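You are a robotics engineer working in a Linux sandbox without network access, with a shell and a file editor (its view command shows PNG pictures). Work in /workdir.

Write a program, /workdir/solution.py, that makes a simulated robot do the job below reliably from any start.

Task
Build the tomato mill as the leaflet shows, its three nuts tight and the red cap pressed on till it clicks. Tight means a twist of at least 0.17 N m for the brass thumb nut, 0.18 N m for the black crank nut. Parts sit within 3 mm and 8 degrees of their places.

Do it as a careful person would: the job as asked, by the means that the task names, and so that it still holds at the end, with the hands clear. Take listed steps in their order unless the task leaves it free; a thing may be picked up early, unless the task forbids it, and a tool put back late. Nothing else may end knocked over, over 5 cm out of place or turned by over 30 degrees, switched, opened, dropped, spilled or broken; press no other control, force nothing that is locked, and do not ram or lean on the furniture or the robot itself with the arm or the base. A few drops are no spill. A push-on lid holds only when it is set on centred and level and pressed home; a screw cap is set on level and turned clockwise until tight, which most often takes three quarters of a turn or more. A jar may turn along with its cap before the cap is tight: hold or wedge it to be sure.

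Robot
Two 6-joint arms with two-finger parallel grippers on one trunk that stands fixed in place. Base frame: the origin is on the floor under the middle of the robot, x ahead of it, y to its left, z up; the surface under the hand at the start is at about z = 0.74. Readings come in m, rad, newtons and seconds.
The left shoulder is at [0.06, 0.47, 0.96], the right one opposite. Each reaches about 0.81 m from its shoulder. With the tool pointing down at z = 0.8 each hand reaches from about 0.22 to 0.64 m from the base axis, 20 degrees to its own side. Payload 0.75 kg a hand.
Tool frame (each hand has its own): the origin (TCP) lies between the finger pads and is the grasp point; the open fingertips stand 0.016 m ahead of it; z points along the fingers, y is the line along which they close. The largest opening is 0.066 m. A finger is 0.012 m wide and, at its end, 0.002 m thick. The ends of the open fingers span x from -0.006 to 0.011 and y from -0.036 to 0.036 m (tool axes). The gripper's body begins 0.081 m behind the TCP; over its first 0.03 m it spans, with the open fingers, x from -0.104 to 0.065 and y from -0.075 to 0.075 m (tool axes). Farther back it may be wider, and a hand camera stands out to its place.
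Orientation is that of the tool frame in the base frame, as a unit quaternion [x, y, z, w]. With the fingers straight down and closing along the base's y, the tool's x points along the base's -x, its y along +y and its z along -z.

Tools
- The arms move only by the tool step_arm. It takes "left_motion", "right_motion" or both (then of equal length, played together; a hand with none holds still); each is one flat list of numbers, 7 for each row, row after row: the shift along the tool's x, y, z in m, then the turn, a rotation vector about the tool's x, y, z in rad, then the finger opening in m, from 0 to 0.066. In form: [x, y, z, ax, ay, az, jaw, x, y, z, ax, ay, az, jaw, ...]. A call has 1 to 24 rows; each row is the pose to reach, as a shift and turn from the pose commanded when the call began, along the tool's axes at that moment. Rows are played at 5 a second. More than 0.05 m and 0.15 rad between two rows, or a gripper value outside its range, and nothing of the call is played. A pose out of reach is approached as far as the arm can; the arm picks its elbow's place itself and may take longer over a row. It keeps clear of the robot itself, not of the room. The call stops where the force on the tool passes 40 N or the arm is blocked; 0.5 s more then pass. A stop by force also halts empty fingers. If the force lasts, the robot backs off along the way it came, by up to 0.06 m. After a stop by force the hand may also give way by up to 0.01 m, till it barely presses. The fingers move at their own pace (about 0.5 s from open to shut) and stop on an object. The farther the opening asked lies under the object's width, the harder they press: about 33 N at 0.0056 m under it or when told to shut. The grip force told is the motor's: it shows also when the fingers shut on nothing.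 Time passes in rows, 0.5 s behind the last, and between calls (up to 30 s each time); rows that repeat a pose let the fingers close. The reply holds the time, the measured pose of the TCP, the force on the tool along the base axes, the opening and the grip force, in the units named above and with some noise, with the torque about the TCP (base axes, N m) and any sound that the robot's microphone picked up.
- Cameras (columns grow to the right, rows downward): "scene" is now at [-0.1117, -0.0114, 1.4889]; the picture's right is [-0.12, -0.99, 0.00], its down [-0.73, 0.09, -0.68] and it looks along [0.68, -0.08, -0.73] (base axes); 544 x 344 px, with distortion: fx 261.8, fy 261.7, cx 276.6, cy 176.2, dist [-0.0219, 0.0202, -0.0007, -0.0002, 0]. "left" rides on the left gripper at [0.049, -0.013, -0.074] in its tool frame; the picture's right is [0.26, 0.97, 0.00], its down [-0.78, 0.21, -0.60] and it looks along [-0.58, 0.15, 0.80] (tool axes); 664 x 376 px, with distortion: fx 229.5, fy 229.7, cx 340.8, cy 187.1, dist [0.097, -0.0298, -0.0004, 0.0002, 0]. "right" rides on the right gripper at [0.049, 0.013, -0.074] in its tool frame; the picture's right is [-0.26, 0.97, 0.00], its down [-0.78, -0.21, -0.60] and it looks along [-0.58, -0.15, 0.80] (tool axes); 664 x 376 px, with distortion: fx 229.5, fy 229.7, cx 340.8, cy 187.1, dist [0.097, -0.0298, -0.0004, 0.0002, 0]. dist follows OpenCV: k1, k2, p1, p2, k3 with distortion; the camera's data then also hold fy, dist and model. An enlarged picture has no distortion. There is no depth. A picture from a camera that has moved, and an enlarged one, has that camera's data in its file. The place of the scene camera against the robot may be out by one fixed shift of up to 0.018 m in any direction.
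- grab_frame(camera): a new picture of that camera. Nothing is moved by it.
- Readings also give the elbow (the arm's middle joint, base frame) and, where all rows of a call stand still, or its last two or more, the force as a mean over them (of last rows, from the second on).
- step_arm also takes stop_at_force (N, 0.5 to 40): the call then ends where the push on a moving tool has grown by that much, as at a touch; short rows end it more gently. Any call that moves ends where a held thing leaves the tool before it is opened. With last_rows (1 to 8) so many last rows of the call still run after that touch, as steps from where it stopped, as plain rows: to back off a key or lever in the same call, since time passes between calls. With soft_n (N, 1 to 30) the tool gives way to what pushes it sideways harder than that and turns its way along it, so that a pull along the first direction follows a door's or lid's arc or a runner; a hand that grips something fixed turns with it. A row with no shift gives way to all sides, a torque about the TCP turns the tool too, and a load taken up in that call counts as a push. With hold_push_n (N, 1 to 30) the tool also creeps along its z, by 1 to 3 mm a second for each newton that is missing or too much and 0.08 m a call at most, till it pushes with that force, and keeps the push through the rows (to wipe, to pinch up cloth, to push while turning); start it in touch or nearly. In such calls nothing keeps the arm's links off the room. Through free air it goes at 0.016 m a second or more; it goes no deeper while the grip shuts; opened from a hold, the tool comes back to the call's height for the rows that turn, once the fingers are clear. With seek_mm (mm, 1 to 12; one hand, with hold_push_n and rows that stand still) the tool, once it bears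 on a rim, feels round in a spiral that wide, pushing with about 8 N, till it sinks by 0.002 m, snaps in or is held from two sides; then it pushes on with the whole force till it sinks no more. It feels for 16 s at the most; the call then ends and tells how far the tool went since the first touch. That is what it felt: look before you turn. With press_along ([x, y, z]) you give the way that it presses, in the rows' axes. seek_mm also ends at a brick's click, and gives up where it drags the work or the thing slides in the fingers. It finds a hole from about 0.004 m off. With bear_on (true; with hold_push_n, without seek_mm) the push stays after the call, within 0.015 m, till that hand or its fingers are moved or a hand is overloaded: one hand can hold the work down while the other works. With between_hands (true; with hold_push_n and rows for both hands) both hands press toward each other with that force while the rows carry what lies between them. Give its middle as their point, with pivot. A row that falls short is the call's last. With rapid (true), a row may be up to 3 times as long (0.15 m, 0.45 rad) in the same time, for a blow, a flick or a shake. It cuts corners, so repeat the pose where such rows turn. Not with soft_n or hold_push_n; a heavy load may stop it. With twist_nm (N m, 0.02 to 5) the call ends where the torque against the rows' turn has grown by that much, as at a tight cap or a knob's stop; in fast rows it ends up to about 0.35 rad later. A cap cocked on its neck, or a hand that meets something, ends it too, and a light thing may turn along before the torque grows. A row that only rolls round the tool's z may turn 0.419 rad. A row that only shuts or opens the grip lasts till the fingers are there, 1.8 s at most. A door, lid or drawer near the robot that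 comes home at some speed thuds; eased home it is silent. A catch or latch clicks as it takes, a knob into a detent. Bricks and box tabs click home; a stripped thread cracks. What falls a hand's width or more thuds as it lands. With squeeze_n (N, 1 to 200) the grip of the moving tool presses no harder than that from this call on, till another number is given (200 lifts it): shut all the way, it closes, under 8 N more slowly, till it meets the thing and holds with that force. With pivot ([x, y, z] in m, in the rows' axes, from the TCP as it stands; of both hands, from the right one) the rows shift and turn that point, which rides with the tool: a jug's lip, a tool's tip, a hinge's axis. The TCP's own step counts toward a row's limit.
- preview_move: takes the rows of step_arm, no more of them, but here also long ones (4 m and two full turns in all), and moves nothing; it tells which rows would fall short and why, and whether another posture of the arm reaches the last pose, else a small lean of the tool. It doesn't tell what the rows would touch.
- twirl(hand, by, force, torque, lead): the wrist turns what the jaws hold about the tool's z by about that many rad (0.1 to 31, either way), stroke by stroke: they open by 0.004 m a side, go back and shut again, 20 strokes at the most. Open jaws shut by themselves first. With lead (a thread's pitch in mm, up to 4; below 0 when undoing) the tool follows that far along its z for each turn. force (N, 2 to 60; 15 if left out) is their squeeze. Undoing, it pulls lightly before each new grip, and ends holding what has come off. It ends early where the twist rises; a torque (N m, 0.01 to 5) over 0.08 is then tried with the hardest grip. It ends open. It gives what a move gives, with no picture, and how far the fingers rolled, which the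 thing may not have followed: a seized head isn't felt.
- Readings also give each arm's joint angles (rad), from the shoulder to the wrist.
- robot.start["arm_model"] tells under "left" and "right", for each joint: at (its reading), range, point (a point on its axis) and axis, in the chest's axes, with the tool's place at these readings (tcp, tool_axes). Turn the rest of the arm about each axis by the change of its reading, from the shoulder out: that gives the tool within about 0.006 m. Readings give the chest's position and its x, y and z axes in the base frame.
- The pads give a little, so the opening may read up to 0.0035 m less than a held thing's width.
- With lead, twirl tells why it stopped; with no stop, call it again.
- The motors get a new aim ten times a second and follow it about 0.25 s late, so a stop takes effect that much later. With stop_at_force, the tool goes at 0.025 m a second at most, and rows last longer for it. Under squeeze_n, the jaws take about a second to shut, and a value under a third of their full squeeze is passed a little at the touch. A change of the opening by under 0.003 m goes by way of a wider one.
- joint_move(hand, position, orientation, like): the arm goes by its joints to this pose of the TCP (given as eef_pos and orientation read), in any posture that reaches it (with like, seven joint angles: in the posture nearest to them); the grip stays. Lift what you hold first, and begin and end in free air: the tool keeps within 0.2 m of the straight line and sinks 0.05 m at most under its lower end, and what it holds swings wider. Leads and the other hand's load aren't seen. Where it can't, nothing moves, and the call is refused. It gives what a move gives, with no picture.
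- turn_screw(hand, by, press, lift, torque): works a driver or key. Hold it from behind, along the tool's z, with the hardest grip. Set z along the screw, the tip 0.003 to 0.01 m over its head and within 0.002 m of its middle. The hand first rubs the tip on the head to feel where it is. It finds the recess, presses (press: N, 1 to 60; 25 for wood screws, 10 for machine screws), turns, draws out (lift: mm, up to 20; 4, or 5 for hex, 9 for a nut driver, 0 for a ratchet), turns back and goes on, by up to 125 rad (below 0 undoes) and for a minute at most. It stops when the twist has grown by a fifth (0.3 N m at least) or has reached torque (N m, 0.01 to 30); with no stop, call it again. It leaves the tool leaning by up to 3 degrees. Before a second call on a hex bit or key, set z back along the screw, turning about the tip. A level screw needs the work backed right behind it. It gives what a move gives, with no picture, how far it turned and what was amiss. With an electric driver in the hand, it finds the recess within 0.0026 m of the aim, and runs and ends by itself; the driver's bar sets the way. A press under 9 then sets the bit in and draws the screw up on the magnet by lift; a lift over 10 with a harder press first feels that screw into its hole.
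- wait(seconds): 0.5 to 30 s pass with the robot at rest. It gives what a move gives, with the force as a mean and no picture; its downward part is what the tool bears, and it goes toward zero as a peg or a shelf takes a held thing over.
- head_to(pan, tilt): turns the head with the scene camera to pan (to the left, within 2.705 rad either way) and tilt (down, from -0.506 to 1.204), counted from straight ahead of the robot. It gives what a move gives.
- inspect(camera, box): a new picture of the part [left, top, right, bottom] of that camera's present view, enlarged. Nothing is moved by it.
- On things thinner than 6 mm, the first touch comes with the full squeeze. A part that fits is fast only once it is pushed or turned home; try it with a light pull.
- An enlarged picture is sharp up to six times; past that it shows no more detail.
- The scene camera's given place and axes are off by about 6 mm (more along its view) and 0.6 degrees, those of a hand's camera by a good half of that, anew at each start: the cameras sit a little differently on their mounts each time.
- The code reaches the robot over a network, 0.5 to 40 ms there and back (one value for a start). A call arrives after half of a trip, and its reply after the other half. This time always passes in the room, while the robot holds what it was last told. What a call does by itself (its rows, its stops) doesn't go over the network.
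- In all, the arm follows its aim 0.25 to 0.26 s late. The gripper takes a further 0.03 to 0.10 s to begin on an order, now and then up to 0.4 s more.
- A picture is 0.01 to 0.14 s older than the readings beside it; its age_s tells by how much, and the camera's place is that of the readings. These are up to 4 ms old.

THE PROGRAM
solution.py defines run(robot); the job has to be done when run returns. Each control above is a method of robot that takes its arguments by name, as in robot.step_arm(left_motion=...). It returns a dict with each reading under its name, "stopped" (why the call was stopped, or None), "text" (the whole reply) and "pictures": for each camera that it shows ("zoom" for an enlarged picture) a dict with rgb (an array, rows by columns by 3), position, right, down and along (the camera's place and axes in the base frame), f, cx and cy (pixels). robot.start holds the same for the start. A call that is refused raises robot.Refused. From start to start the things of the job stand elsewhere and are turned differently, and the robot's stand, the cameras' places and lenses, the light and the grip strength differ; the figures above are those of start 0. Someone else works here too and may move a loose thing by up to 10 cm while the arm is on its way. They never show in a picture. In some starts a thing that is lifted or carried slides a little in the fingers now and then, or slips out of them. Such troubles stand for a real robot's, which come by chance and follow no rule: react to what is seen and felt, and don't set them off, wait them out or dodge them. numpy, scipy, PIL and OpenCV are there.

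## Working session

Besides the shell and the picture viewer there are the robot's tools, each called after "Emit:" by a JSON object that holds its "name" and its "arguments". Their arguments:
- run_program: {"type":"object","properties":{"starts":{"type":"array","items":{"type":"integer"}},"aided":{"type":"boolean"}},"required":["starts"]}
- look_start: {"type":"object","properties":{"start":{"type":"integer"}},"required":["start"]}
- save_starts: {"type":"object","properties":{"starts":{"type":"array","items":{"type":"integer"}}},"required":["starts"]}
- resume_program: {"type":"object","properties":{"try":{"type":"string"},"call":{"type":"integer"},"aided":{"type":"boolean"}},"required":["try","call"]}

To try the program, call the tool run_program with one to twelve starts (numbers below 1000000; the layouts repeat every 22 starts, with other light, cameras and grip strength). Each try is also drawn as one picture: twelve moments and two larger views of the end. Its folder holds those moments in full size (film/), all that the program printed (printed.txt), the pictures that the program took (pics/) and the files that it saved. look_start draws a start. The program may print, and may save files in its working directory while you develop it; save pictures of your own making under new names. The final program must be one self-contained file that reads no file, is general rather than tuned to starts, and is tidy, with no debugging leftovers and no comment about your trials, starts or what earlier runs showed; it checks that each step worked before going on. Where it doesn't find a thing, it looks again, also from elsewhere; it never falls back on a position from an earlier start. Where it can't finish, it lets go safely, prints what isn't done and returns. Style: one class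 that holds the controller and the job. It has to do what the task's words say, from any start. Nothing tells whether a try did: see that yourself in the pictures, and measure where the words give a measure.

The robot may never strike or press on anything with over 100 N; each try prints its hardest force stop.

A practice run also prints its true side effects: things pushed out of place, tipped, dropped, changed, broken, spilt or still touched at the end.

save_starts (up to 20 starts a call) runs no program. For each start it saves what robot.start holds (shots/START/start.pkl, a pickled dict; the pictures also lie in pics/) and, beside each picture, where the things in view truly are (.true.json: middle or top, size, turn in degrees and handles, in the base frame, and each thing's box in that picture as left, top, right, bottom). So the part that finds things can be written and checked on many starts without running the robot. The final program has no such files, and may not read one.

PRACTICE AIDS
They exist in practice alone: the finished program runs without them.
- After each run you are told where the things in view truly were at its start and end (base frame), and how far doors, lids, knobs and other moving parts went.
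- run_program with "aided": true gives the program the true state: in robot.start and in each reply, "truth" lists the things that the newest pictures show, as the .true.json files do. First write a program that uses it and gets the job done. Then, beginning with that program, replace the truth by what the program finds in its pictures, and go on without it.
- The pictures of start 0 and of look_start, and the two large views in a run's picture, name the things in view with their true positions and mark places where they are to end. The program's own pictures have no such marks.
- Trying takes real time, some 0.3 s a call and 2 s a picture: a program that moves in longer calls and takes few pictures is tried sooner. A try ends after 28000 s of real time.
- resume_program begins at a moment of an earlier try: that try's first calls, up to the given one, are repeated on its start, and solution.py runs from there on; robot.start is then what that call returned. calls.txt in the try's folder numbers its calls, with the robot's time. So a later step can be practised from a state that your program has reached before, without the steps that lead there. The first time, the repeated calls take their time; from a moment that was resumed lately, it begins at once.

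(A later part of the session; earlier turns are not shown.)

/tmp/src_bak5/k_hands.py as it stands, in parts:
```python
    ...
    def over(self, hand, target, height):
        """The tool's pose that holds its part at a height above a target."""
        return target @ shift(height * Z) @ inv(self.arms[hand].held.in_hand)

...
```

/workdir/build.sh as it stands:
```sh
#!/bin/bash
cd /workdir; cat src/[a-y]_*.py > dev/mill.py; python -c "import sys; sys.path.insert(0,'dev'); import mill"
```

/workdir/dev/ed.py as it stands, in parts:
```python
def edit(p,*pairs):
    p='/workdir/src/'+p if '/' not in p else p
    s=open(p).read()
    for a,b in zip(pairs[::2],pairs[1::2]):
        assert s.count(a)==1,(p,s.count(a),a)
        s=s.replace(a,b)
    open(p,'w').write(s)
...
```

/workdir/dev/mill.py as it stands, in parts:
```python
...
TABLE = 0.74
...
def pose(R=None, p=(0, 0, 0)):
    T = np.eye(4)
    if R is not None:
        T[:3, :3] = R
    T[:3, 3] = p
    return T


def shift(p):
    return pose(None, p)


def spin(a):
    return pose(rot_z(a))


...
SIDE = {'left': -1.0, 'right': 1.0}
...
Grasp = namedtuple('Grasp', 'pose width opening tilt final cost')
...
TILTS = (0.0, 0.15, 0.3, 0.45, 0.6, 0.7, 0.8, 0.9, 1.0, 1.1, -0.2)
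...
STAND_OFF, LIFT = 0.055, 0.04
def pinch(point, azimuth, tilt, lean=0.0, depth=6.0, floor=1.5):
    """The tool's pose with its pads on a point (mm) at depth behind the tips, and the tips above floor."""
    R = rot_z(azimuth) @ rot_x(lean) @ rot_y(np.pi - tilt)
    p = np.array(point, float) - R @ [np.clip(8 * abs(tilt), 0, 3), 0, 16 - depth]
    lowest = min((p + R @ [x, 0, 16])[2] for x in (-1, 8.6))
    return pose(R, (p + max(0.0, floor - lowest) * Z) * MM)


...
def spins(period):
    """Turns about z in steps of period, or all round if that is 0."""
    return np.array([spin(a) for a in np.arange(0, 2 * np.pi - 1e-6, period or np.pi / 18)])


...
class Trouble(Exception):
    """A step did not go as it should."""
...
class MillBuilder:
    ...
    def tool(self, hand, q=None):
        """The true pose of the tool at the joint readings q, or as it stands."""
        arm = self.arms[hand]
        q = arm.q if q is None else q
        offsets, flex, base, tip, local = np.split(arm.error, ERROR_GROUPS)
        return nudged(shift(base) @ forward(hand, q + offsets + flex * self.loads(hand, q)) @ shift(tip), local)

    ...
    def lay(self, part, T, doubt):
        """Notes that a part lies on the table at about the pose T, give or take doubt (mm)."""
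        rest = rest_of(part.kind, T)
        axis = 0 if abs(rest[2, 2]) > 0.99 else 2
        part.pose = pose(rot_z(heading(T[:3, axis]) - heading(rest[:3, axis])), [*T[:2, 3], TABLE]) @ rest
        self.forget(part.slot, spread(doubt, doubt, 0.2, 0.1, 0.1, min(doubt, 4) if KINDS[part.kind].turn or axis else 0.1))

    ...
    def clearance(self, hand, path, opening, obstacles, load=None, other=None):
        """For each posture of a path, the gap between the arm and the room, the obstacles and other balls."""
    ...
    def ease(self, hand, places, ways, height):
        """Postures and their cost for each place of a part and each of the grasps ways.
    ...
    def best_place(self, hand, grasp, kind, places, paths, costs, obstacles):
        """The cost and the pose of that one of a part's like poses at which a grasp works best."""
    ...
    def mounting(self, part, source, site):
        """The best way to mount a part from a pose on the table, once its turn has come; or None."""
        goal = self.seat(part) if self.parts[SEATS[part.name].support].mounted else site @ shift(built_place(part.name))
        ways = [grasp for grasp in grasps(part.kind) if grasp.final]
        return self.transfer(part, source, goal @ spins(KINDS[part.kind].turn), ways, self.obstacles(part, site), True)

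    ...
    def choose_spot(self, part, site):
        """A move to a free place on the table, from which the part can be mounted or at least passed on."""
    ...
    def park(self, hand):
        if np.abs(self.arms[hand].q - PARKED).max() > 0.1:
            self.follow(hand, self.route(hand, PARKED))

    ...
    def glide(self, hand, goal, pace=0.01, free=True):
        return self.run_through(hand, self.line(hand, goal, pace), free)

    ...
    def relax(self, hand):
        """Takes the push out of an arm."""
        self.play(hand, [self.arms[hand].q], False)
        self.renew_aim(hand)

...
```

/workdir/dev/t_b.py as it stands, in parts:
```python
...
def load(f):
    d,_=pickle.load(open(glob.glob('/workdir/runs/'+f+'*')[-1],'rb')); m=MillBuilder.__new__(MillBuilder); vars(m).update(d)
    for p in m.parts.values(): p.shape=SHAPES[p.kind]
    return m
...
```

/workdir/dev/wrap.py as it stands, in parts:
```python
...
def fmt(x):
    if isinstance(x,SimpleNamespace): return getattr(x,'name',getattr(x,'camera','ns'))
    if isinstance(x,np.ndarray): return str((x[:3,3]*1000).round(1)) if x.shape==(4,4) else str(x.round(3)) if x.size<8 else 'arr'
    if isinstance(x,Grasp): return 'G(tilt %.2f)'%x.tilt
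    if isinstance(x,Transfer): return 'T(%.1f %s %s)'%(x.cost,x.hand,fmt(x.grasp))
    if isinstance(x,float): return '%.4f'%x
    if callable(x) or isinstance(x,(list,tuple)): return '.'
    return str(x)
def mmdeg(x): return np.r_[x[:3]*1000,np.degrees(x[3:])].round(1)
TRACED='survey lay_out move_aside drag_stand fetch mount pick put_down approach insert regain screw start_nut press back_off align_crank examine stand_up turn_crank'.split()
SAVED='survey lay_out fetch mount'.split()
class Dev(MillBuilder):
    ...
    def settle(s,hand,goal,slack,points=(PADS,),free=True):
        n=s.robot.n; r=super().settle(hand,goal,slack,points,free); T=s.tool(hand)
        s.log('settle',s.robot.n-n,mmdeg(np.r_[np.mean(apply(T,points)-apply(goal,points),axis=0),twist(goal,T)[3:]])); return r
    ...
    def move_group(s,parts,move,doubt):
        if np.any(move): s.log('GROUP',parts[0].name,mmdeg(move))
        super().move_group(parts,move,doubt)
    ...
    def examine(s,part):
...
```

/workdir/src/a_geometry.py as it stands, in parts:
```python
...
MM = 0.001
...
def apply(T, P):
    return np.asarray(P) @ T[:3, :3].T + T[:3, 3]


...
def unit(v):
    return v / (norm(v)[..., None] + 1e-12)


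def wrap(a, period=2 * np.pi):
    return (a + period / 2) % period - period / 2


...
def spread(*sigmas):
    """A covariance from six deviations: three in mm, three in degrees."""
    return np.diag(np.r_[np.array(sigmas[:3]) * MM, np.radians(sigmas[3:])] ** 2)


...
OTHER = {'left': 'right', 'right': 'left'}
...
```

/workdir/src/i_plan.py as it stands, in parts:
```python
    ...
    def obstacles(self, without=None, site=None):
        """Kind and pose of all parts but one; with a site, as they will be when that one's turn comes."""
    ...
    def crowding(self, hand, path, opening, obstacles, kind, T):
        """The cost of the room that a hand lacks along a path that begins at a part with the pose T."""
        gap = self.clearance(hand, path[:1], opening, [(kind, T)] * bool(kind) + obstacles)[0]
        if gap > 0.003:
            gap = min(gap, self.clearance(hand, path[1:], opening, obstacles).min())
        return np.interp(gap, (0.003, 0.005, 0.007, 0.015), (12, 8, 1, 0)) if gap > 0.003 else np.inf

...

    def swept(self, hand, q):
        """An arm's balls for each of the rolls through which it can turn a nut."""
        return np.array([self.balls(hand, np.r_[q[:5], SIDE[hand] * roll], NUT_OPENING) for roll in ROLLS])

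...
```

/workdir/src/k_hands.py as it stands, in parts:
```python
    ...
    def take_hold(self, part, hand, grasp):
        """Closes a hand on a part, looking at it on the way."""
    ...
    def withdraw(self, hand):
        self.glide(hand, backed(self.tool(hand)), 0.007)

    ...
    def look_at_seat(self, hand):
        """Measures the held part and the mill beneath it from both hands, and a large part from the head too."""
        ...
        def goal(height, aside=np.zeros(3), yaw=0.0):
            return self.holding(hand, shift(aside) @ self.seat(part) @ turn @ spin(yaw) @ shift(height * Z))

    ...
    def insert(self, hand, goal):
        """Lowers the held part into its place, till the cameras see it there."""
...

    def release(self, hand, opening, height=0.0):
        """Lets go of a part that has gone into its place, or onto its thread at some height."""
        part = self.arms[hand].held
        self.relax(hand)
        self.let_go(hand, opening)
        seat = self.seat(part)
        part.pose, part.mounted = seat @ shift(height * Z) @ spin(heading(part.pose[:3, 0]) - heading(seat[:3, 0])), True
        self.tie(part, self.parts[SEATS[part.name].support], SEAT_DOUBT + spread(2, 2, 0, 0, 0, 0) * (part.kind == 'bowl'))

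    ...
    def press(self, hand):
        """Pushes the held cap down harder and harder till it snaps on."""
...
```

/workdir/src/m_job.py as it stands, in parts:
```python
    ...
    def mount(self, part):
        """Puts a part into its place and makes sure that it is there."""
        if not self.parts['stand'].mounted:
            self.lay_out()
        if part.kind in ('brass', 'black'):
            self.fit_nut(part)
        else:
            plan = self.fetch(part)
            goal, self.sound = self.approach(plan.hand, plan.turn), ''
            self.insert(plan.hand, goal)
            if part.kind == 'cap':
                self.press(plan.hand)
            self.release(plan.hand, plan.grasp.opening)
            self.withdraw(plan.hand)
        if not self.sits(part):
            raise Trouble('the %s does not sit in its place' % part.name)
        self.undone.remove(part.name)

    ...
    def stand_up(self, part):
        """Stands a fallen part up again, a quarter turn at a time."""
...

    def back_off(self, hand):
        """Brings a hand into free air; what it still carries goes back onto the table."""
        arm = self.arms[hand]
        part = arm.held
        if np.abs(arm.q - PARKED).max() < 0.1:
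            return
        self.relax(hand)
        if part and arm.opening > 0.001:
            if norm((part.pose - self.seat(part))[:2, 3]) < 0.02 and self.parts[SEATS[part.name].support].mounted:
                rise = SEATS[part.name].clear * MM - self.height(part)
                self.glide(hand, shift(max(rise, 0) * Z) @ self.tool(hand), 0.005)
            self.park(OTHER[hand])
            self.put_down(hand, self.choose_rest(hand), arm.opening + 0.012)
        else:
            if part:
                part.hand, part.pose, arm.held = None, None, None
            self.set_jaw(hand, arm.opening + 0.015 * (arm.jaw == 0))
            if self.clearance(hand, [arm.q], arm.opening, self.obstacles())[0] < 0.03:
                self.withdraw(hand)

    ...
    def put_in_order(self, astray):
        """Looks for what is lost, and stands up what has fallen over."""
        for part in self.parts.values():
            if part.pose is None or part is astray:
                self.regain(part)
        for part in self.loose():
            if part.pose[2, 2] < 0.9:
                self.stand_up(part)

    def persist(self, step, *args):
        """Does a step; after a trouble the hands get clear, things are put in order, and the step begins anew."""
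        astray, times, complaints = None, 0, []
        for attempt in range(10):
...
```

```bash
cd /workdir && grep -n "DECK" src/*.py | head; sed -n 95,175p src/b_shapes.py; cat src/d_grasps.py; cat dev/t_b.py; grep -v " see " runs/031_start32/log.txt | cut -c1-200 | sed -n 1,60p
```

```text
src/d_grasps.py:104:DECK = block([(x, y, z) for x in (-300, 175) for y in (-700, 700) for z in (0, 833)])
src/g_class.py:36:        self.furniture, self.worker, self.sound = [DECK], 'right', ''
src/h_look.py:157:        self.furniture = [DECK, leaflet_block(picture)]
    'sieve': lathe([(46.9, 0), (46.9, 2.3), (8, 2.3), (8, 20), (3.6, 20), (0, 20)], rims=(1, 2, 3, 4), flanks=(2,)),
    'rotor': join(lathe([(0, 19), (12.6, 19), (12.6, 24), (5.4, 24), (5.4, 71.9), (0, 71.9)], 0, (2, 4), (1, 3)),
                  prism(oblong(-3.4, 3.4, 3.4), 71.9, 79.8, uprights=True),
                  lathe([(3, 79.8), (3, 91), (2, 92), (0, 92)], rims=(2,), flanks=(0,)),
                  *(blade(k * np.pi / 2) for k in range(4))),
    'bridge': join(prism(oblong(-105.7, 105.7, 11.9), 0, 9.2, foot=True, uprights=True),
                   circle(5.9, 9.5), circle(3.4, 9.5, STUD), circle(3.4, 9.5, -STUD)),
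    'crank': join(prism(rounded(-11.5, 67.8, 10, 7.6), 0, 8.8, foot=True),
                  curve(at_height(oblong(-3.8, 3.8, 3.8), 8.8), True),
                  lathe([(4.43, 8.8), (4.43, 45.6), (3.1, 45.6), (3.1, 53.9), (2.1, 54.9), (0, 54.9)],
                        PIN, (0, 1, 4), (0, 2))),
    'grip': lathe([(0, 0), (9.95, 0), (12.4, 9), (12.7, 18), (12.4, 27), (9.95, 36), (5.85, 36), (0, 36)],
                  rims=(1, 5, 6), flanks=(1, 2, 3, 4)),
    'brass': nut(12.6, 11.7, 13),
    'black': nut(14.0, 13.35, 14),
    'cap': lathe([(0, 0), (3.7, 0), (8.67, 0), (8.67, 12.85), (8, 14), (0, 14)], rims=(1, 2, 3), flanks=(2,)),
}


def edges(shape, eye, spacing):
    """Points and tangents of a shape's edges and outlines, for an eye in the shape's frame."""
    curves = list(shape.curves)
    for x, r0, z0, r1, z1 in shape.flanks:
        cosine = (r0 + (r1 - r0) * (eye[2] - z0) / (z1 - z0)) / (np.hypot(eye[0] - x, eye[1]) + 1e-9)
        if abs(cosine) < 0.97:
            for a in np.arctan2(eye[1], eye[0] - x) + np.arccos(cosine) * np.array([1, -1]):
                ends = np.array([[x + r * np.cos(a), r * np.sin(a), z] for r, z in ((r0, z0), (r1, z1))])
                curves.append((ends, np.array([0, np.hypot(r1 - r0, z1 - z0)])))
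    points, tangents = [], []
    for P, run in curves:
        count = max(int(run[-1] / spacing), 12 if len(P) > 40 else 1)
        at = (np.arange(count) + 0.5) * run[-1] / count
        i = np.searchsorted(run, at) - 1
        tangents.append(unit(P[i + 1] - P[i]))
        points.append(P[i] + tangents[-1] * (at - run[i])[:, None])
    return np.vstack(points), np.vstack(tangents)


def hidden(shape, P, eye, slack):
    """Which of the points P the shape hides from the eye; a slack below 0 swells its blocks."""
    D = eye - P
    near = 0.8 * MM / norm(D)
    found = np.zeros(len(P), bool)
    with np.errstate(divide='ignore', invalid='ignore'):
        for x, r0, z0, r1, z1 in shape.cones:
            px, py = P[:, 0] - x, P[:, 1]
            if z0 == z1:
                t = (z0 - P[:, 2]) / D[:, 2]
                r = np.hypot(px + t * D[:, 0], py + t * D[:, 1])
                found |= (t > near) & (t < 1) & (r > min(r0, r1)) & (r < max(r0, r1))
                continue
            slope = (r1 - r0) / (z1 - z0)
            r, dr = r0 - 0.05 * MM + slope * (P[:, 2] - z0), slope * D[:, 2]
            a = D[:, 0] ** 2 + D[:, 1] ** 2 - dr ** 2
            b = px * D[:, 0] + py * D[:, 1] - r * dr
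            root = np.sqrt(b * b - a * (px * px + py * py - r * r))
            for t in ((-b - root) / a, (-b + root) / a):
                z = P[:, 2] + t * D[:, 2]
                found |= (t > near) & (t < 1) & (z > min(z0, z1)) & (z < max(z0, z1))
        for planes in shape.blocks:
            rate = D @ planes[:, :3].T
            t = -(P @ planes[:, :3].T + planes[:, 3] + slack) / rate
            enter, leave = np.where(rate < 0, t, 0).max(axis=1), np.where(rate >= 0, t, 1).min(axis=1)
            found |= np.maximum(enter, 0) < np.minimum(leave, 1)
    for balls in shape.balls:
        found |= np.any(gap_to_line(balls[:, None, :3], P, eye) < balls[:, 3:], axis=0)
    return found


def distance(shape, P):
    """How far the points P, in the shape's frame, lie from its surface."""
    least = np.full(len(P), np.inf)
    for x, r0, z0, r1, z1 in shape.cones:
        r, z, dr, dz = np.hypot(P[:, 0] - x, P[:, 1]) - r0, P[:, 2] - z0, r1 - r0, z1 - z0
        t = np.clip((r * dr + z * dz) / (dr * dr + dz * dz), 0, 1)
        least = np.minimum(least, np.hypot(r - t * dr, z - t * dz))
    for planes in shape.blocks:
        least = np.minimum(least, (P @ planes[:, :3].T + planes[:, 3]).max(axis=1))
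    return least


# ---------------------------------------------------------------- grasps

# pose: the tool in the part's frame; final: good enough to mount the part with, not just to move it.
Grasp = namedtuple('Grasp', 'pose width opening tilt final cost')
Transfer = namedtuple('Transfer', 'cost hand grasp turn')
TILTS = (0.0, 0.15, 0.3, 0.45, 0.6, 0.7, 0.8, 0.9, 1.0, 1.1, -0.2)
EASY_MARGINS = np.array([0.2, 0.2, 0.45, 0.5, 0.53, 0.6, 0.2, 0.2, 0.3, 0.5, 0.15, 0.6])
LEAST_MARGINS = np.tile([0.06, 0.02, 0.05, 0.1, 0.04, 0.08], 2)
STAND_OFF, LIFT = 0.055, 0.04


def pinch(point, azimuth, tilt, lean=0.0, depth=6.0, floor=1.5):
    """The tool's pose with its pads on a point (mm) at depth behind the tips, and the tips above floor."""
    R = rot_z(azimuth) @ rot_x(lean) @ rot_y(np.pi - tilt)
    p = np.array(point, float) - R @ [np.clip(8 * abs(tilt), 0, 3), 0, 16 - depth]
    lowest = min((p + R @ [x, 0, 16])[2] for x in (-1, 8.6))
    return pose(R, (p + max(0.0, floor - lowest) * Z) * MM)


def grasps(kind):
    """The ways to take a part that stands upright."""
    found = []

    def add(point, width, azimuths=(0.0,), steepest=0.8, room=18, cost=0.0, **how):
        for azimuth, tilt in product(azimuths, TILTS):
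            found.append(Grasp(pinch(rot_z(azimuth) @ point if 'lean' in how else point, azimuth, tilt, **how),
                               width * MM, (width + room) * MM, tilt, abs(tilt) <= steepest, cost + 1.5 * tilt ** 2))

    if kind == 'bowl':
        for s in (1, -1):
            add((0, 56.5 * s, 43), 4, room=26, lean=-0.29 * s, depth=8)
    elif kind == 'hopper':
        for s, azimuth in product((1, -1), (-0.6, -0.3, 0.0, 0.3, 0.6)):
            add((0, 68.2 * s, 56), 3, [azimuth], room=26, cost=azimuth ** 2, lean=-0.38 * s, depth=9)
    elif kind == 'sieve':
        add((0, 0, 13), 16, steepest=0.3, depth=7, floor=5)
    elif kind == 'rotor':
        add((0, 0, 60), 10.8, np.arange(6) * np.pi / 12, depth=9)
    elif kind == 'bridge':
        for x in (-40, 0, 25, 60):
            add((x, 0, 5), 24, cost=((x - 25) / 60) ** 2, depth=4)
        for lean in (-0.12, 0.12):
            add((0, 0, 7), 24, steepest=-1, cost=2.0, lean=lean, depth=4)
    elif kind == 'crank':
        add((24, 0, 5), 20, [np.pi], depth=4)
        add((28, 0, 5), 20, [0.0], cost=0.5, depth=4)
        add((PIN, 0, 32), 8.9, np.arange(24) * np.pi / 12, cost=2.0, depth=8)
    elif kind == 'grip':
        add((0, 0, 21), 25, depth=8)
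        add((0, 0, 29), 24, steepest=-1, cost=1.0, depth=5)
    elif kind == 'cap':
        add((0, 0, 8), 17.3, steepest=0.45, floor=2.5)
    else:
        add((0, 0, 8.8), 24.9 if kind == 'brass' else 27.5, steepest=0, floor=2.5)
    return found


def rests(kind):
    """The ways in which a part can come to lie on the table: upright first, then on its side, then upside down."""
    found = []
    for R in [np.eye(3)] + FALLS.get(kind, []):
        points = edges(SHAPES[kind], R.T @ (9 * Y), MM)[0]
        found.append(pose(R, -(points @ R[2]).min() * Z) if found else np.eye(4))
    return found


def rest_of(kind, T):
    return min(rests(kind), key=lambda rest: 5 * abs(rest[2, 2] - T[2, 2]) + norm(rest[2, :3] - T[2, :3]))


def turning_grasps(kind, rest, goal):
    """The ways to take a part that lies in one rest with which it can be put down in another."""
    point, width = WAISTS[kind]
    ways = [Grasp(inv(rest) @ pinch(apply(rest, np.array(point) * MM) / MM, azimuth, tilt, depth=4), width * MM,
                  (width + 16) * MM, tilt, False, 0.0) for azimuth in (0, np.pi) for tilt in np.arange(-9, 12) * 0.1]
    balls = np.vstack([FINGER_BALLS, BODY_BALLS])
    return [way for way in ways if all(
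        np.all(apply(T @ way.pose, balls[:, :3])[:, 2] > balls[:, 3]) for T in (rest, goal))]


def backed(T, far=STAND_OFF):
    """Where one or many tool poses are come to from: back along the fingers, or more steeply if they slant much."""
    back = -T[..., :3, 2]
    rise = np.clip((0.8 - back[..., 2:]) * 6, 0, 1.2) * (back[..., 2:] > 0.45)
    moved = np.array(T)
    moved[..., :3, 3] += far * unit(back + rise * Z)
    return moved


def finger_balls():
    """Balls (x, y, z, radius in mm) that fill one finger, counted from its pad."""
    balls = []
    for t, count in ((0.025, 3), (0.12, 3), (0.24, 3), (0.38, 3), (0.56, 3), (0.8, 3), (1.1, 2), (1.4, 2)):
        r = 0.8 + 10.1 * t
        balls += [(x, 1.0 + 15.9 * t, 16 - 60 * t, r) for x in np.linspace(r - 1 - 21.5 * t, 8.6 + 12.2 * t - r, count)]
    return np.array(balls)


FINGER_BALLS = finger_balls() * MM
BODY_BALLS = np.array([(x, y, -97, 16) for x in (-21, 6) for y in np.linspace(-61, 61, 7)]
                      + [(x, 0, z, 26) for x in (-42, -62, -82) for z in (-102, -130)]
                      + [(46, y, z, 23) for y in (-16, 16) for z in (-90, -112)]
                      + [(0, 0, z, 42) for z in (-135, -165, -200)]) * MM
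DECK = block([(x, y, z) for x in (-300, 175) for y in (-700, 700) for z in (0, 833)])


def nimbleness(radius):
    """The gaps round the fingertips' small balls count for more: they are led more closely."""
    return np.clip(6 * MM / radius, 1, 5)


def part_balls(shape):
    points = edges(shape, np.array([9.0, 0, 0]), 0.014)[0]
    return np.c_[points, np.full(len(points), 6 * MM)]


def posture_cost(q):
    """Grows as an arm stretches, folds, or nears a joint's limit or the wrist's singularity."""
    margins = np.concatenate([q - JOINT_LOW, JOINT_HIGH - q], axis=-1)
    cost = 2.0 * np.sum(np.clip(1 - margins / EASY_MARGINS, 0, 1) ** 2, axis=-1)
    cost += 0.15 * q[..., 3] ** 2 + 0.03 * q[..., 5] ** 2 + 6 * np.clip(2 - (margins / LEAST_MARGINS).min(axis=-1), 0, 1)
    return np.where(np.all(margins > LEAST_MARGINS, axis=-1), cost, np.inf)


def spine(kind, T):
    """The ends of the line along a part's footprint; the footprint lies within half_width of it."""
    kind = KINDS[kind]
    return [(T @ [kind.middle + s * (kind.radius - kind.half_width), 0, 0, 1])[..., :2] for s in (1, -1)]


def middle_of(kind, T):
    return apply(T, [KINDS[kind].middle, 0, KINDS[kind].height / 2])


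def girth(kind):
    return np.hypot(KINDS[kind].radius, KINDS[kind].height / 2)


def depth_doubt(kind, ray):
    """A part that is a little larger than its model looks nearer; ray leads from the camera to it."""
    along = np.r_[ray * (0.005 + 0.2 * MM / girth(kind)), 0, 0, 0]
    return np.outer(along, along)


def spins(period):
    """Turns about z in steps of period, or all round if that is 0."""
    return np.array([spin(a) for a in np.arange(0, 2 * np.pi - 1e-6, period or np.pi / 18)])


import sys; sys.path.insert(0,'/workdir/dev')
from wrap import *
def load(f):
    d,_=pickle.load(open(glob.glob('/workdir/runs/'+f+'*')[-1],'rb')); m=MillBuilder.__new__(MillBuilder); vars(m).update(d)
    for p in m.parts.values(): p.shape=SHAPES[p.kind]
    return m
if __name__=='__main__':
  m=load('031_start32/ck_*lay_out'); b=m.parts['bridge']; print(b.pose)
  for hand in SIDE:
    for g in grasps('bridge'):
        if g.tilt not in (0,0.15,0.3): continue
        for T in b.pose@spins(np.pi):
            paths,c=m.ease(hand,T,[g],LIFT)
            if np.isfinite(c[0]): print(hand,(g.pose[:3,3]*1000).round(),g.tilt,'%.2f'%g.pose[1,2],'%.1f'%c[0],(1000*m.clearance(hand,paths[0],g.opening,[])).round(1),(1000*m.clearance(hand,paths[0],g.opening,m.obstacles(b))).round(1))
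   0    0.0 survey
   2    4.3   sync [ 11.   8.   3. -19.  -1.   8.]
  32   48.9   sync [-12.  -3.   5.  -1.  -0. -12.]
  68  103.4 lay_out
  68  103.4   move_aside bridge [355.7 -48.9 739.8]
  68  103.4     pick bridge left G(tilt 0.30)
  75  125.2       TROUBLE Astray the bridge is not where it was
  75  125.2 back_off left
  79  130.4 back_off right
  79  130.4 regain bridge
  87  142.5   examine bridge
  91  148.1     EXAMINED bridge ['0.93/317 a0.75'] [ 0. -0.  1.]
  91  148.1   -> True
  91  148.1 lay_out
  91  148.1   move_aside bridge [375.7 -39.  739.8]
  91  148.1   -> False
  91  148.1   move_aside first brass nut [375.7 -39.  739.8]
  91  148.1     pick first brass nut left G(tilt 0.60)
  99  186.4       settle 1 [ 0.4 -0.2  0.8 -0.1 -0.  -0.1]
 102  191.0       settle 2 [-0.3  0.4 -0.5  0.1  0.2  0.3]
 105  194.6     put_down left [503. 125. 740.] 0.0429
 113  208.7   -> True
 113  208.7   move_aside bridge [375.7 -39.  739.8]
 113  208.7   -> False
 113  208.7   move_aside bridge [375.7 -39.  739.8]
 113  208.7   -> False
 113  208.7   drag_stand [375.7 -39.  739.8]
 123  255.7     settle 1 [-0.6 -0.3  0.7 -0.1  0.2 -0.1]
 125  259.0     settle 1 [ 0.3 -0.3 -0.1 -0.3 -0.2  0.2]
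 144  276.6     HAUL right [-30.  95.  -0.] 0,3,0|37|13,-0 0,8,0|44|13,-0 0,13,0|52|13,0 -0,19,0|58|13,-3 -0,26,1|64|13,-2 -1,32,0|69|12,-2 -2,38,1|76|12,-4 -5,47,1|76|15,0 -8,55,1|76|12,-3 -10,63,1|8
 147  280.3   drag_stand [375.7 -39.  739.8]
 155  290.1     settle 1 [-0.5 -0.4 -1.2 -0.1  0.1 -0.4]
 156  291.9     settle 0 [ 0.5  0.1 -0.7  0.   0.   0. ]
 165  300.0     HAUL right [-34. -23.  -0.] -3,-4,0|6|16,-9 -6,-9,0|17|15,-11 -11,-14,0|23|14,-10 -17,-20,1|30|14,-10 -23,-25,1|41|14,-12 -27,-28,1|60|17,-11 -27,-27,1|0|7,-5
 168  303.7   move_aside bridge [377.2 -49.5 740. ]
 168  303.7   -> False
 168  303.7   move_aside bridge [377.2 -49.5 740. ]
 168  303.7   -> False
 168  303.7   move_aside bridge [377.2 -49.5 740. ]
 168  303.7   -> False
 168  303.7 mount bowl
 168  303.7   fetch bowl
 168  303.7     pick bowl left G(tilt 0.00)
 178  347.2       settle 1 [ 0.1 -0.1  1.2 -0.5  0.3 -0.2]
 180  350.6       settle 1 [ 0.5 -0.6  0.4 -0.3 -0.1  0.1]
 183  354.0   -> T(0.0 left G(tilt 0.00))
 183  354.0   approach left [-0.  0.  0.]
 195  370.0     seen off [ 1.4  2.4 49.4] tilt 1.1 yaw -19.5 F [-3.9  5.3 -1.5] w 3.3
 195  370.0   -> .
 195  370.0   insert left .
 199  375.2     seen off [-1.   1.3  8.3] tilt 0.4 yaw -21.2 F [ 0.4  0.2 -0.4] w 3.3
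 202  381.9     settle 3 [ 0.5 -0.3  0.3 -0.1  0.1  0.2]
 216  395.2     sink off [-2.   1.5  4.9] tilt 0.5 yaw -20.1 F [-0.3  0.7 -1.9] w 3.3 :: -0.5,1.3,4.5|-1 -0.5,1.2,4.4|-1 -0.5,1.2,4.3|-1 -0.5,1.2,4.2|0 0.0,0.2,4.5|-1 v0.4,-0.6,4.6|0 v-0.4,1.3,2.7|-0 
 219  395.2     seen off [ 1.  -0.1  0.2] tilt 0.2 yaw -19.6 F [-5.8  7.2  4.4] w 3.3
 226  403.3   SITS bowl off [ 1.4 -1.2 -0. ] tilt 0.2 yaw -19.4
 226  403.3 mount hopper
 226  403.3   fetch hopper
 226  403.3     pick hopper right G(tilt 0.00)
 228  409.4       sync [-10.  -5.   4.  -2.   1. -13.]
 236  417.1       settle 1 [-0.2 -0.   0.5  0.5 -0.   0.2]
```

```bash
cd /workdir && ./build.sh && python dev/t_b.py; cat > dev/t_b2.py <<'EOF'
from t_b import *
m=load('031_start32/ck_*lay_out'); b=m.parts['bridge']
for p in m.parts.values():
    if p.pose is not None: print(p.name,p.pose[:2,3].round(3))
for y in (0,0.1,0.2,0.35,0.5):
  for x in (0.195,0.205,0.218,0.23,0.24):
    T0=shift([x,y,TABLE])@spin(np.pi/2); out=[]
    for lean in (0,0.12,0.2,0.28):
        ways=[Grasp(pinch((u,0,5+12*lean),0,t,lean=s*lean,depth=4),0.024,0.034,t,False,0) for u in (-40,0,40) for t in (0,0.15,0.3,0.45) for s in (1,-1)]
        best=np.inf
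        for hand in SIDE:
            P=T0@spins(np.pi); paths,c=m.ease(hand,P,ways,LIFT)
            for i,g in enumerate(ways): best=min(best,m.best_place(hand,g,'bridge',P,paths[:,i],c[:,i],[])[0])
        out.append('%.1f'%best)
    # push from behind
    best=np.inf
    ways=[Grasp(pinch((u,s*(12+gap),4),az,t,depth=2),0,0,t,False,0) for u in (0,) for s in (1,) for gap in (8,12) for az in np.arange(12)*np.pi/6 for t in (0,0.15,0.3,0.45,0.6)]
    for hand in SIDE:
        P=T0[None]; paths,c=m.ease(hand,P,ways,LIFT)
        for i,g in enumerate(ways): best=min(best,m.best_place(hand,g,'bridge',P,paths[:,i],c[:,i],[])[0])
    print(y,x,out,'push %.1f'%best)
EOF
cd dev && python t_b2.py
```

```text
[[-0.04 -1.   -0.    0.22]
 [ 1.   -0.04 -0.    0.03]
 [ 0.   -0.    1.    0.74]
 [ 0.    0.    0.    1.  ]]
left [-40.   0.  18.] 0.0 0.00 6.3 [-13.6   3.2   2.3] [-13.6   3.2   2.3]
left [-40.   0.  18.] 0.0 0.00 0.0 [-16.7   3.   -1. ] [-16.7   3.   -1. ]
left [-41.   0.  19.] 0.15 0.00 0.1 [-17.1   1.7  -1.2] [-17.1   1.7  -1.2]
left [-41.   0.  19.] 0.3 0.00 0.7 [-17.5  -1.9  -1.4] [-17.5  -1.9  -1.4]
left [-0.  0. 18.] 0.0 0.00 4.4 [-15.3   3.1   0.6] [-15.3   3.1   0.6]
left [-0.  0. 18.] 0.0 0.00 0.0 [-15.    3.1   0.6] [-15.    3.1   0.6]
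left [-1.  0. 19.] 0.15 0.00 0.0 [-15.5   1.8   0.4] [-15.5   1.8   0.4]
left [-1.  0. 19.] 0.3 0.00 0.4 [-15.9  -0.5  -0.3] [-15.9  -0.5  -0.3]
left [25.  0. 18.] 0.0 0.00 3.0 [-16.3   3.1  -0.4] [-16.3   3.1  -0.4]
left [25.  0. 18.] 0.0 0.00 0.0 [-14.    3.2   1.6] [-14.    3.2   1.6]
left [24.  0. 19.] 0.15 0.00 7.1 [-15.9   1.8  -0.2] [-15.9   1.8  -0.2]
left [24.  0. 19.] 0.15 0.00 0.0 [-14.4   1.9   1.4] [-14.4   1.9   1.4]
left [24.  0. 19.] 0.3 0.00 0.2 [-14.9   0.6  -0.3] [-14.9   0.6  -0.3]
left [60.  0. 18.] 0.0 0.00 1.3 [-17.7   3.   -1.9] [-17.7   3.   -1.9]
left [60.  0. 18.] 0.0 0.00 0.0 [-12.6   3.3   3.1] [-12.6   3.3   3.1]
left [59.  0. 19.] 0.15 0.00 5.9 [-17.3   1.8  -1.6] [-17.3   1.8  -1.6]
left [59.  0. 19.] 0.15 0.00 0.0 [-13.    2.5   2.3] [-13.    2.5   2.3]
left [59.  0. 19.] 0.3 0.00 0.1 [-13.4   2.   -0.2] [-13.4   2.   -0.2]
left [-0.  1. 19.] 0.0 -0.12 0.0 [-5.2 12.7  6.1] [-7.8 -7.3 -3.4]
left [-1.  1. 19.] 0.15 -0.12 0.0 [-5.9 11.9  5.7] [-5.9  5.3  1. ]
left [-1.  1. 19.] 0.3 -0.11 0.2 [-6.7 10.8  3.9] [-6.7 10.8  3.9]
left [-0. -1. 19.] 0.0 0.12 0.9 [-5.4 12.7  6.1] [-5.4 -2.1  1. ]
left [-0. -1. 19.] 0.0 0.12 0.0 [-24.3  -3.   -4.4] [-24.3  -3.   -4.4]
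left [-1. -1. 19.] 0.15 0.12 1.2 [-4.7 13.3  6.5] [-7.6 -4.4 -3.2]
left [-1. -1. 19.] 0.15 0.12 0.0 [-24.4  -3.2  -4.4] [-24.4  -3.2  -4.4]
left [-1. -1. 19.] 0.3 0.11 1.8 [-4.3 13.7  4.1] [-5.9 -5.5 -1.4]
left [-1. -1. 19.] 0.3 0.11 0.6 [-24.4  -6.7  -5.5] [-24.4  -6.7  -5.5]
right [-40.   0.  18.] 0.0 0.00 0.0 [-13.6   2.3   1.6] [-13.6   2.3   1.6]
right [-40.   0.  18.] 0.0 0.00 1.9 [-16.6   1.2  -0.9] [-16.6   1.2  -0.9]
right [-41.   0.  19.] 0.15 0.00 0.0 [-13.1   3.2   0.7] [-13.1   3.2   0.7]
right [-41.   0.  19.] 0.3 0.00 0.1 [-12.7   3.4  -1.7] [-12.7   3.4  -1.7]
right [-0.  0. 18.] 0.0 0.00 0.0 [-15.2   1.4   0.7] [-15.2   1.4   0.7]
right [-0.  0. 18.] 0.0 0.00 1.2 [-15.    1.4   0.7] [-15.    1.4   0.7]
right [-1.  0. 19.] 0.15 0.00 0.0 [-14.7   1.7   0.5] [-14.7   1.7   0.5]
right [-1.  0. 19.] 0.15 0.00 2.8 [-15.4   0.2   0.3] [-15.4   0.2   0.3]
right [-1.  0. 19.] 0.3 0.00 0.0 [-14.3   2.2  -1.8] [-14.3   2.2  -1.8]
right [25.  0. 18.] 0.0 0.00 0.0 [-16.2   1.3  -0.3] [-16.2   1.3  -0.3]
right [25.  0. 18.] 0.0 0.00 1.1 [-14.    1.7   1.5] [-14.    1.7   1.5]
right [24.  0. 19.] 0.15 0.00 0.0 [-15.7   1.1  -0.1] [-15.7   1.1  -0.1]
right [24.  0. 19.] 0.15 0.00 2.1 [-14.4   1.2   0.4] [-14.4   1.2   0.4]
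right [24.  0. 19.] 0.3 0.00 0.0 [-15.3   1.2  -1.9] [-15.3   1.2  -1.9]
right [24.  0. 19.] 0.3 0.00 3.8 [-14.8   0.6  -2.1] [-14.8   0.6  -2.1]
right [60.  0. 18.] 0.0 0.00 0.6 [-17.6   1.1  -1.7] [-17.6   1.1  -1.7]
right [60.  0. 18.] 0.0 0.00 1.0 [-12.6   3.1   1.6] [-12.6   3.1   1.6]
right [59.  0. 19.] 0.15 0.00 0.0 [-17.1   0.   -1.5] [-17.1   0.   -1.5]
right [59.  0. 19.] 0.15 0.00 1.3 [-13.    2.6   0.6] [-13.    2.6   0.6]
right [59.  0. 19.] 0.3 0.00 0.0 [-16.7  -0.2  -2.1] [-16.7  -0.2  -2.1]
right [59.  0. 19.] 0.3 0.00 3.3 [-13.4   2.   -1.9] [-13.4   2.   -1.9]
right [-0.  1. 19.] 0.0 -0.12 0.0 [-24.4  -2.8  -4.3] [-24.4  -2.8  -4.3]
right [-0.  1. 19.] 0.0 -0.12 0.8 [-5.1 12.8  6.2] [-7.9 -8.7 -3.6]
right [-1.  1. 19.] 0.15 -0.12 0.0 [-24.2  -4.1  -4.2] [-24.2  -4.1  -4.2]
right [-1.  1. 19.] 0.15 -0.12 1.1 [-8.  11.9  5. ] [-8.   4.5  0.7]
right [-1.  1. 19.] 0.3 -0.11 0.1 [-23.7  -8.   -7. ] [-23.7  -8.   -7. ]
right [-0. -1. 19.] 0.0 0.12 0.0 [-5.3 12.8  6.2] [-5.3 -3.   0.7]
right [-1. -1. 19.] 0.15 0.12 0.0 [-7.3 13.4  5.2] [-7.7 -5.  -3.4]
right [-1. -1. 19.] 0.3 0.11 0.0 [-9.3 13.8  2.4] [-9.3 -6.6 -1.7]
stand [ 0.38 -0.05]
bowl [0.3  0.18]
hopper [ 0.3  -0.39]
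sieve [0.42 0.38]
rotor [0.64 0.27]
bridge [0.22 0.03]
first brass nut [0.5  0.12]
second brass nut [ 0.59 -0.47]
crank [ 0.57 -0.29]
black nut [ 0.57 -0.22]
grip [ 0.24 -0.18]
cap [ 0.5 -0.3]
0 0.195 ['inf', 'inf', 'inf', 'inf'] push inf
0 0.205 ['inf', 'inf', 'inf', 'inf'] push 8.9
0 0.218 ['inf', 'inf', '9.1', '12.0'] push 2.6
0 0.23 ['inf', '1.0', '7.6', '11.9'] push 1.1
0 0.24 ['3.8', '1.0', '7.3', '11.8'] push 1.1
0.1 0.195 ['inf', 'inf', 'inf', 'inf'] push inf
0.1 0.205 ['inf', 'inf', 'inf', 'inf'] push 8.9
0.1 0.218 ['inf', 'inf', '10.6', 'inf'] push 4.1
0.1 0.23 ['inf', '4.5', '10.5', 'inf'] push 1.3
0.1 0.24 ['4.8', '4.3', '10.4', 'inf'] push 1.3
0.2 0.195 ['inf', 'inf', 'inf', 'inf'] push inf
0.2 0.205 ['inf', 'inf', 'inf', 'inf'] push 9.6
0.2 0.218 ['inf', 'inf', 'inf', 'inf'] push 5.3
0.2 0.23 ['inf', '8.0', 'inf', 'inf'] push 2.5
0.2 0.24 ['5.6', '7.8', 'inf', 'inf'] push 2.4
0.35 0.195 ['inf', 'inf', 'inf', 'inf'] push inf
0.35 0.205 ['inf', 'inf', 'inf', 'inf'] push inf
0.35 0.218 ['inf', 'inf', 'inf', 'inf'] push 12.8
0.35 0.23 ['inf', '10.0', 'inf', 'inf'] push 5.2
0.35 0.24 ['6.9', '9.8', 'inf', 'inf'] push 4.9
0.5 0.195 ['inf', 'inf', 'inf', 'inf'] push inf
0.5 0.205 ['inf', 'inf', 'inf', 'inf'] push inf
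0.5 0.218 ['inf', 'inf', 'inf', 'inf'] push inf
0.5 0.23 ['inf', '11.5', 'inf', 'inf'] push inf
0.5 0.24 ['10.2', '11.1', 'inf', 'inf'] push inf
```

```bash
cd /workdir && sed -n 1,45p src/a_geometry.py && cat > /tmp/e1.py <<'EOF'
import sys; sys.path.insert(0,'/workdir/dev')
from ed import *
edit('i_plan.py','''    def swept(self, hand, q):''','''    def choose_shove(self, part):
        """The best place for shut fingertips between the deck and the bridge: cost, hand and a grasp that gets there."""
        ways = [Grasp(pinch((0, -np.sign(part.pose[0, 1]) * far, 4.5), azimuth, tilt, depth=2), 0, 0, tilt, False, 0)
                for far, azimuth, tilt in product((20, 24), np.arange(12) * np.pi / 6, TILTS[:5])]
        options = [(cost + self.crowding(hand, path, 0, self.obstacles(part), part.kind, part.pose), hand, way)
                   for hand in SIDE for way, path, cost in zip(ways, *self.ease(hand, part.pose, ways, 0))
                   if cost < np.inf]
        return min(options, key=lambda option: option[0], default=(np.inf, None, None))

    def swept(self, hand, q):''')
edit('m_job.py','''    def back_off(self, hand):''','''    def shove_out(self, part):
        """Shoves the bridge away from the robot's deck, beside which no hand could take it."""
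        cost, hand, way = self.choose_shove(part)
        if cost < np.inf:
            self.park(OTHER[hand])
            self.take_hold(part, hand, way)
            by = (0.262 - part.pose[0, 3]) * np.sign(part.pose[0, 1]) * part.pose[:3, 1]
            self.glide(hand, shift(by) @ self.tool(hand), 0.004, False)
            self.lay(part, shift(by - 0.006 * unit(by)) @ part.pose, 10)
            self.withdraw(hand)
            if not self.examine(part):
                raise Trouble('the %s is not where it was shoved to' % part.name)

    def back_off(self, hand):''',
'''        """Looks for what is lost, and stands up what has fallen over."""''','''        """Looks for what is lost, stands up what has fallen over, and gets the bridge away from the deck."""''',
'''                self.stand_up(part)

''','''                self.stand_up(part)
            elif part.kind == 'bridge' and part.pose[0, 3] < 0.24:
                self.shove_out(part)

''',
'''            if part.kind == 'cap':
                self.press(plan.hand)
''','''            if part.kind == 'rotor':
                self.centre_rotor(plan.hand, goal)
            elif part.kind == 'cap':
                self.press(plan.hand)
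''')
edit('k_hands.py','''    def release(self, hand''','''    def centre_rotor(self, hand, goal):
        """Draws the sieve by the rotor in it onto the mill's axis, where the bridge's hole will be."""
        stand, hopper, sieve, rotor = (self.parts[name] for name in ('stand', 'hopper', 'sieve', 'rotor'))
        self.relax(hand)
        self.glide(hand, shift(2.5 * MM * Z) @ self.tool(hand), 0.002)
        self.look_at_seat(hand)
        aside = ((stand.pose + hopper.pose) / 2 - sieve.pose)[:3, 3] * [1, 1, 0]
        self.settle(hand, goal(1.5 * MM, aside), 1.6, apply(rotor.in_hand, np.outer([0.01, 0.07], Z)))
        self.move_group([sieve], np.r_[(rotor.pose - sieve.pose)[:2, 3], 0, 0, 0, 0], spread(0.5, 0.5, 0, 0, 0, 0))

    def release(self, hand''')
edit('/workdir/dev/wrap.py',"stand_up turn_crank'","stand_up turn_crank shove_out centre_rotor'")
EOF
python /tmp/e1.py && ./build.sh && python dev/smoke.py 028_start38 2>&1 | tail -5; cd dev; python - <<'EOF'
from t_b import *
m=load('031_start32/ck_*lay_out'); b=m.parts['bridge']; t=time.time()
c,h,w=m.choose_shove(b); print(c,h,(b.pose@w.pose).round(3),time.time()-t)
EOF
cat full.py
```

```text
"""Builds the tomato mill with two soft arms, guided by the head camera and the hand cameras.

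All poses are 4 x 4 matrices in the base frame unless their name says otherwise. The head camera
finds the parts; every later picture refines one Kalman filter over the parts' poses and the
errors of the arms' readings. Each part is fetched by a planned grasp, measured in the fingers,
lowered into its seat and looked at again before the next step begins.
"""
from collections import namedtuple
from contextlib import suppress
from itertools import product
from types import SimpleNamespace

import cv2
import numpy as np
from scipy.spatial import ConvexHull
from scipy.spatial.transform import Rotation

MM = 0.001
TABLE = 0.74
X, Y, Z = np.eye(3)


# ---------------------------------------------------------------- poses

def rot_x(a):
    c, s = np.cos(a), np.sin(a)
    return np.array([[1.0, 0, 0], [0, c, -s], [0, s, c]])


def rot_y(a):
    c, s = np.cos(a), np.sin(a)
    return np.array([[c, 0, s], [0, 1.0, 0], [-s, 0, c]])


def rot_z(a):
    c, s = np.cos(a), np.sin(a)
    return np.array([[c, -s, 0], [s, c, 0], [0, 0, 1.0]])


def rot(vector):
    return cv2.Rodrigues(np.array(vector, float))[0]


def rotvec(R):
    return Rotation.from_matrix(R).as_rotvec()
[] 612 928.3000000000524 16.948974444
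inf left [[ 0.04 -1.    0.    0.2 ]
 [-1.   -0.04  0.    0.03]
 [-0.   -0.   -1.    0.76]
 [ 0.    0.    0.    1.  ]] 0.18135976791381836
import sys; sys.path.insert(0,'/workdir/dev')
from wrap import *
def run(robot):
    m=begin(robot)
    try: m.build()
    except Exception as e: m.log(traceback.format_exc()); print(repr(e))
    try: m.leave()
    except Exception as e: m.log(traceback.format_exc()); print(repr(e))
    print('undone',m.undone)
    m.finish()
```

```bash
cd /workdir/dev && python - <<'EOF'
from t_b import *
m=load('031_start32/ck_*lay_out'); b=m.parts['bridge']; print(b.pose[:3,3], m.parts['stand'].pose.round(2))
for hand in SIDE:
  for far,az,t in product((20,24),np.arange(12)*np.pi/6,TILTS[:5]):
    g=Grasp(pinch((0,-np.sign(b.pose[0,1])*far,4.5),az,t,depth=2),0,0,t,False,0)
    paths,c=m.ease(hand,b.pose,[g],0)
    if np.isfinite(c[0]):
        a=1000*m.clearance(hand,paths[0],0,[]); 
        if a.min()>0: print(hand,far,round(np.degrees(az)),t,'%.1f'%c[0],a.round(1),(1000*m.clearance(hand,paths[0][:1],0,[('bridge',b.pose)])).round(1),(1000*m.clearance(hand,paths[0],0,m.obstacles(b))).round(1))
EOF
```

```text
[0.22 0.03 0.74] [[-0.73 -0.69  0.    0.38]
 [ 0.69 -0.73 -0.   -0.05]
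 [ 0.    0.    1.    0.74]
 [ 0.    0.    0.    1.  ]]
left 20 60 0.3 0.4 [ 4.6 22.4  4.6] [-4.2] [ 3.  -1.1  3. ]
left 20 60 0.45 0.5 [ 7.7 36.3  7.7] [-3.9] [-5.8 -7.7 -5.8]
left 20 60 0.6 0.7 [14.3 48.6 14.3] [-4.7] [ -7.9 -11.1  -7.9]
left 20 90 0.15 0.1 [ 3.8 19.8  3.8] [-4.5] [ 3.8 15.1  3.8]
left 20 90 0.3 0.2 [10.8 32.6 10.8] [-2.6] [-0.2 -8.7 -0.2]
left 20 90 0.45 0.2 [11.4 46.7 11.4] [-2.3] [-14.7 -18.7 -14.7]
left 20 90 0.6 0.2 [13.8 57.9 13.8] [-3.2] [-23.7 -16.4 -23.7]
left 20 120 0.3 0.1 [ 2.7 20.3  2.7] [-4.2] [ 2.7 15.6  2.7]
left 20 120 0.45 0.2 [ 7.7 32.9  7.7] [-3.9] [ 7.7 -4.9  7.7]
left 20 120 0.6 0.2 [12.1 47.5 12.1] [-4.6] [-1.3 -5.9 -1.3]
left 24 60 0.3 0.4 [ 0.6 19.1  0.6] [0.6] [0.6 2.2 0.6]
left 24 60 0.45 0.5 [ 7.7 32.3  7.7] [5.2] [-2.5 -6.1 -2.5]
left 24 60 0.6 0.6 [14.2 45.9 14.2] [3.4] [-6.1 -8.  -6.1]
left 24 90 0.3 0.2 [10.8 28.6 10.8] [6.5] [ 3.8 -5.5  3.8]
left 24 90 0.45 0.2 [11.4 42.8 11.4] [5.1] [-10.7 -21.4 -10.7]
left 24 90 0.6 0.2 [13.8 54.5 13.8] [3.2] [-22.5 -17.8 -22.5]
left 24 120 0.45 0.2 [ 7.7 30.   7.7] [5.] [ 7.7 -1.   7.7]
left 24 120 0.6 0.2 [ 8.1 43.5  8.1] [3.1] [ 2.7 -6.4  2.7]
right 20 60 0.3 0.1 [ 4.1 22.5  4.1] [-3.6] [ 3. -2.  3.]
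right 20 60 0.45 0.2 [ 4.2 36.4  4.2] [-3.1] [-5.7 -7.5 -5.7]
right 20 60 0.6 0.2 [ 4.2 46.8  4.2] [-3.6] [ -7.5 -11.3  -7.5]
right 20 90 0.15 0.1 [ 3.6 18.2  3.6] [-4.1] [ 3.6 14.8  3.6]
right 20 90 0.3 0.2 [ 3.9 32.3  3.9] [-2.1] [ -0.3 -10.1  -0.3]
right 20 90 0.45 0.2 [ 3.9 46.7  3.9] [-1.6] [-14.8 -18.3 -14.8]
right 20 90 0.6 0.7 [ 3.8 58.1  3.8] [-2.4] [-23.8 -18.1 -23.8]
right 20 120 0.3 0.6 [ 2.7 20.4  2.7] [-3.8] [ 2.7 15.1  2.7]
right 24 60 0.3 0.1 [ 0.7 18.5  0.7] [0.7] [0.7 1.4 0.7]
right 24 60 0.45 0.2 [ 4.3 32.4  4.3] [1.6] [-2.3 -5.9 -2.3]
right 24 60 0.6 0.2 [ 4.2 45.7  4.2] [-0.4] [-5.7 -9.8 -5.7]
right 24 90 0.3 0.2 [ 3.9 28.7  3.9] [2.9] [ 3.7 -6.6  3.7]
right 24 90 0.45 0.2 [ 3.9 42.7  3.9] [1.4] [-10.8 -21.2 -10.8]
right 24 90 0.6 0.6 [ 3.8 54.1  3.8] [-0.5] [-22.4 -18.3 -22.4]
```

```bash
cd /workdir/dev && ls ../runs/031_start32/ck* && python - <<'EOF'
from t_b import *
for ck in ('ck_*lay_out','ck_*mount_bowl','ck_*mount_hopper','ck_*mount_rotor'):
  m=load('031_start32/'+ck); b=m.parts['bridge']; print(ck,b.pose[:3,3], m.parts['stand'].pose[:2,[0,3]].ravel().round(3))
  for hand in SIDE:
   for u,far,az,t in product((0,-40,40),(24,),np.arange(12)*np.pi/6,TILTS[:5]):
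    g=Grasp(pinch((u,-np.sign(b.pose[0,1])*far,5),az,t,depth=2),0,0,t,False,0)
    P=np.array([shift(k*X)@b.pose for k in (0,0.035)])
    paths,c=m.ease(hand,P,[g],0)
    if np.isfinite(c.max()):
        a=1000*m.clearance(hand,np.vstack(paths[:,0,:2]),0,m.obstacles(b))
        if a.min()>3: print(hand,u,far,round(np.degrees(az)),t,'%.1f'%c.max(),a.round(1),(1000*m.clearance(hand,paths[0,0][:1],0,[('bridge',b.pose)])).round(1))
  for x in (0.235,0.245,0.255):
    T=b.pose.copy(); T[0,3]=x; b0=b.pose; b.pose=T
    print(x,fmt(m.mounting(b,T,m.parts['stand'].pose)),fmt(m.choose_spot(b,m.parts['stand'].pose)[1])); b.pose=b0
EOF
```

```text
../runs/031_start32/ck_0068_survey.pkl
../runs/031_start32/ck_0168_lay_out.pkl
../runs/031_start32/ck_0183_fetch_bowl.pkl
../runs/031_start32/ck_0226_mount_bowl.pkl
../runs/031_start32/ck_0241_fetch_hopper.pkl
../runs/031_start32/ck_0289_mount_hopper.pkl
../runs/031_start32/ck_0303_fetch_sieve.pkl
../runs/031_start32/ck_0339_mount_sieve.pkl
../runs/031_start32/ck_0356_fetch_rotor.pkl
../runs/031_start32/ck_0398_mount_rotor.pkl
ck_*lay_out [0.22 0.03 0.74] [-0.73  0.38  0.69 -0.05]
left 40 24 90 0.3 0.2 [ 9.5 19.8 10.8  7.7] [6.3]
left 40 24 120 0.45 0.2 [ 7.1 27.8  6.6 12.4] [4.8]
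0.235 None T(14.4 left G(tilt -0.20))
0.245 T(9.1 left G(tilt 0.15)) T(5.9 left G(tilt 0.00))
0.255 T(12.7 left G(tilt 0.15)) T(5.8 left G(tilt 0.00))
ck_*mount_bowl [0.22 0.03 0.74] [-0.73  0.38  0.69 -0.05]
left 40 24 90 0.3 0.2 [10.4 18.5 10.   6.7] [5.9]
left 40 24 120 0.45 0.2 [ 7.5 26.5  5.4 11.5] [4.5]
left 40 24 120 0.6 0.2 [ 7.7 26.4  3.2 25.2] [2.6]
0.235 None T(23.5 left G(tilt -0.20))
0.245 T(8.9 left G(tilt 0.15)) T(6.1 left G(tilt 0.00))
0.255 T(12.5 left G(tilt 0.00)) T(6.0 left G(tilt 0.00))
ck_*mount_hopper [0.22 0.03 0.74] [-0.73  0.38  0.69 -0.05]
left 40 24 120 0.6 0.2 [ 6.8 10.4  4.1 12.8] [3.1]
0.235 None None
0.245 T(8.5 left G(tilt 0.15)) T(5.8 left G(tilt 0.00))
0.255 T(12.2 left G(tilt 0.00)) T(5.7 left G(tilt 0.00))
ck_*mount_rotor [0.22 0.03 0.74] [-0.73  0.38  0.69 -0.05]
left 40 24 120 0.6 0.2 [ 6.6 10.6  5.  13.1] [3.3]
0.235 None None
0.245 T(8.2 left G(tilt 0.15)) T(5.2 left G(tilt 0.00))
0.255 T(11.9 left G(tilt 0.00)) T(5.2 left G(tilt 0.00))
```

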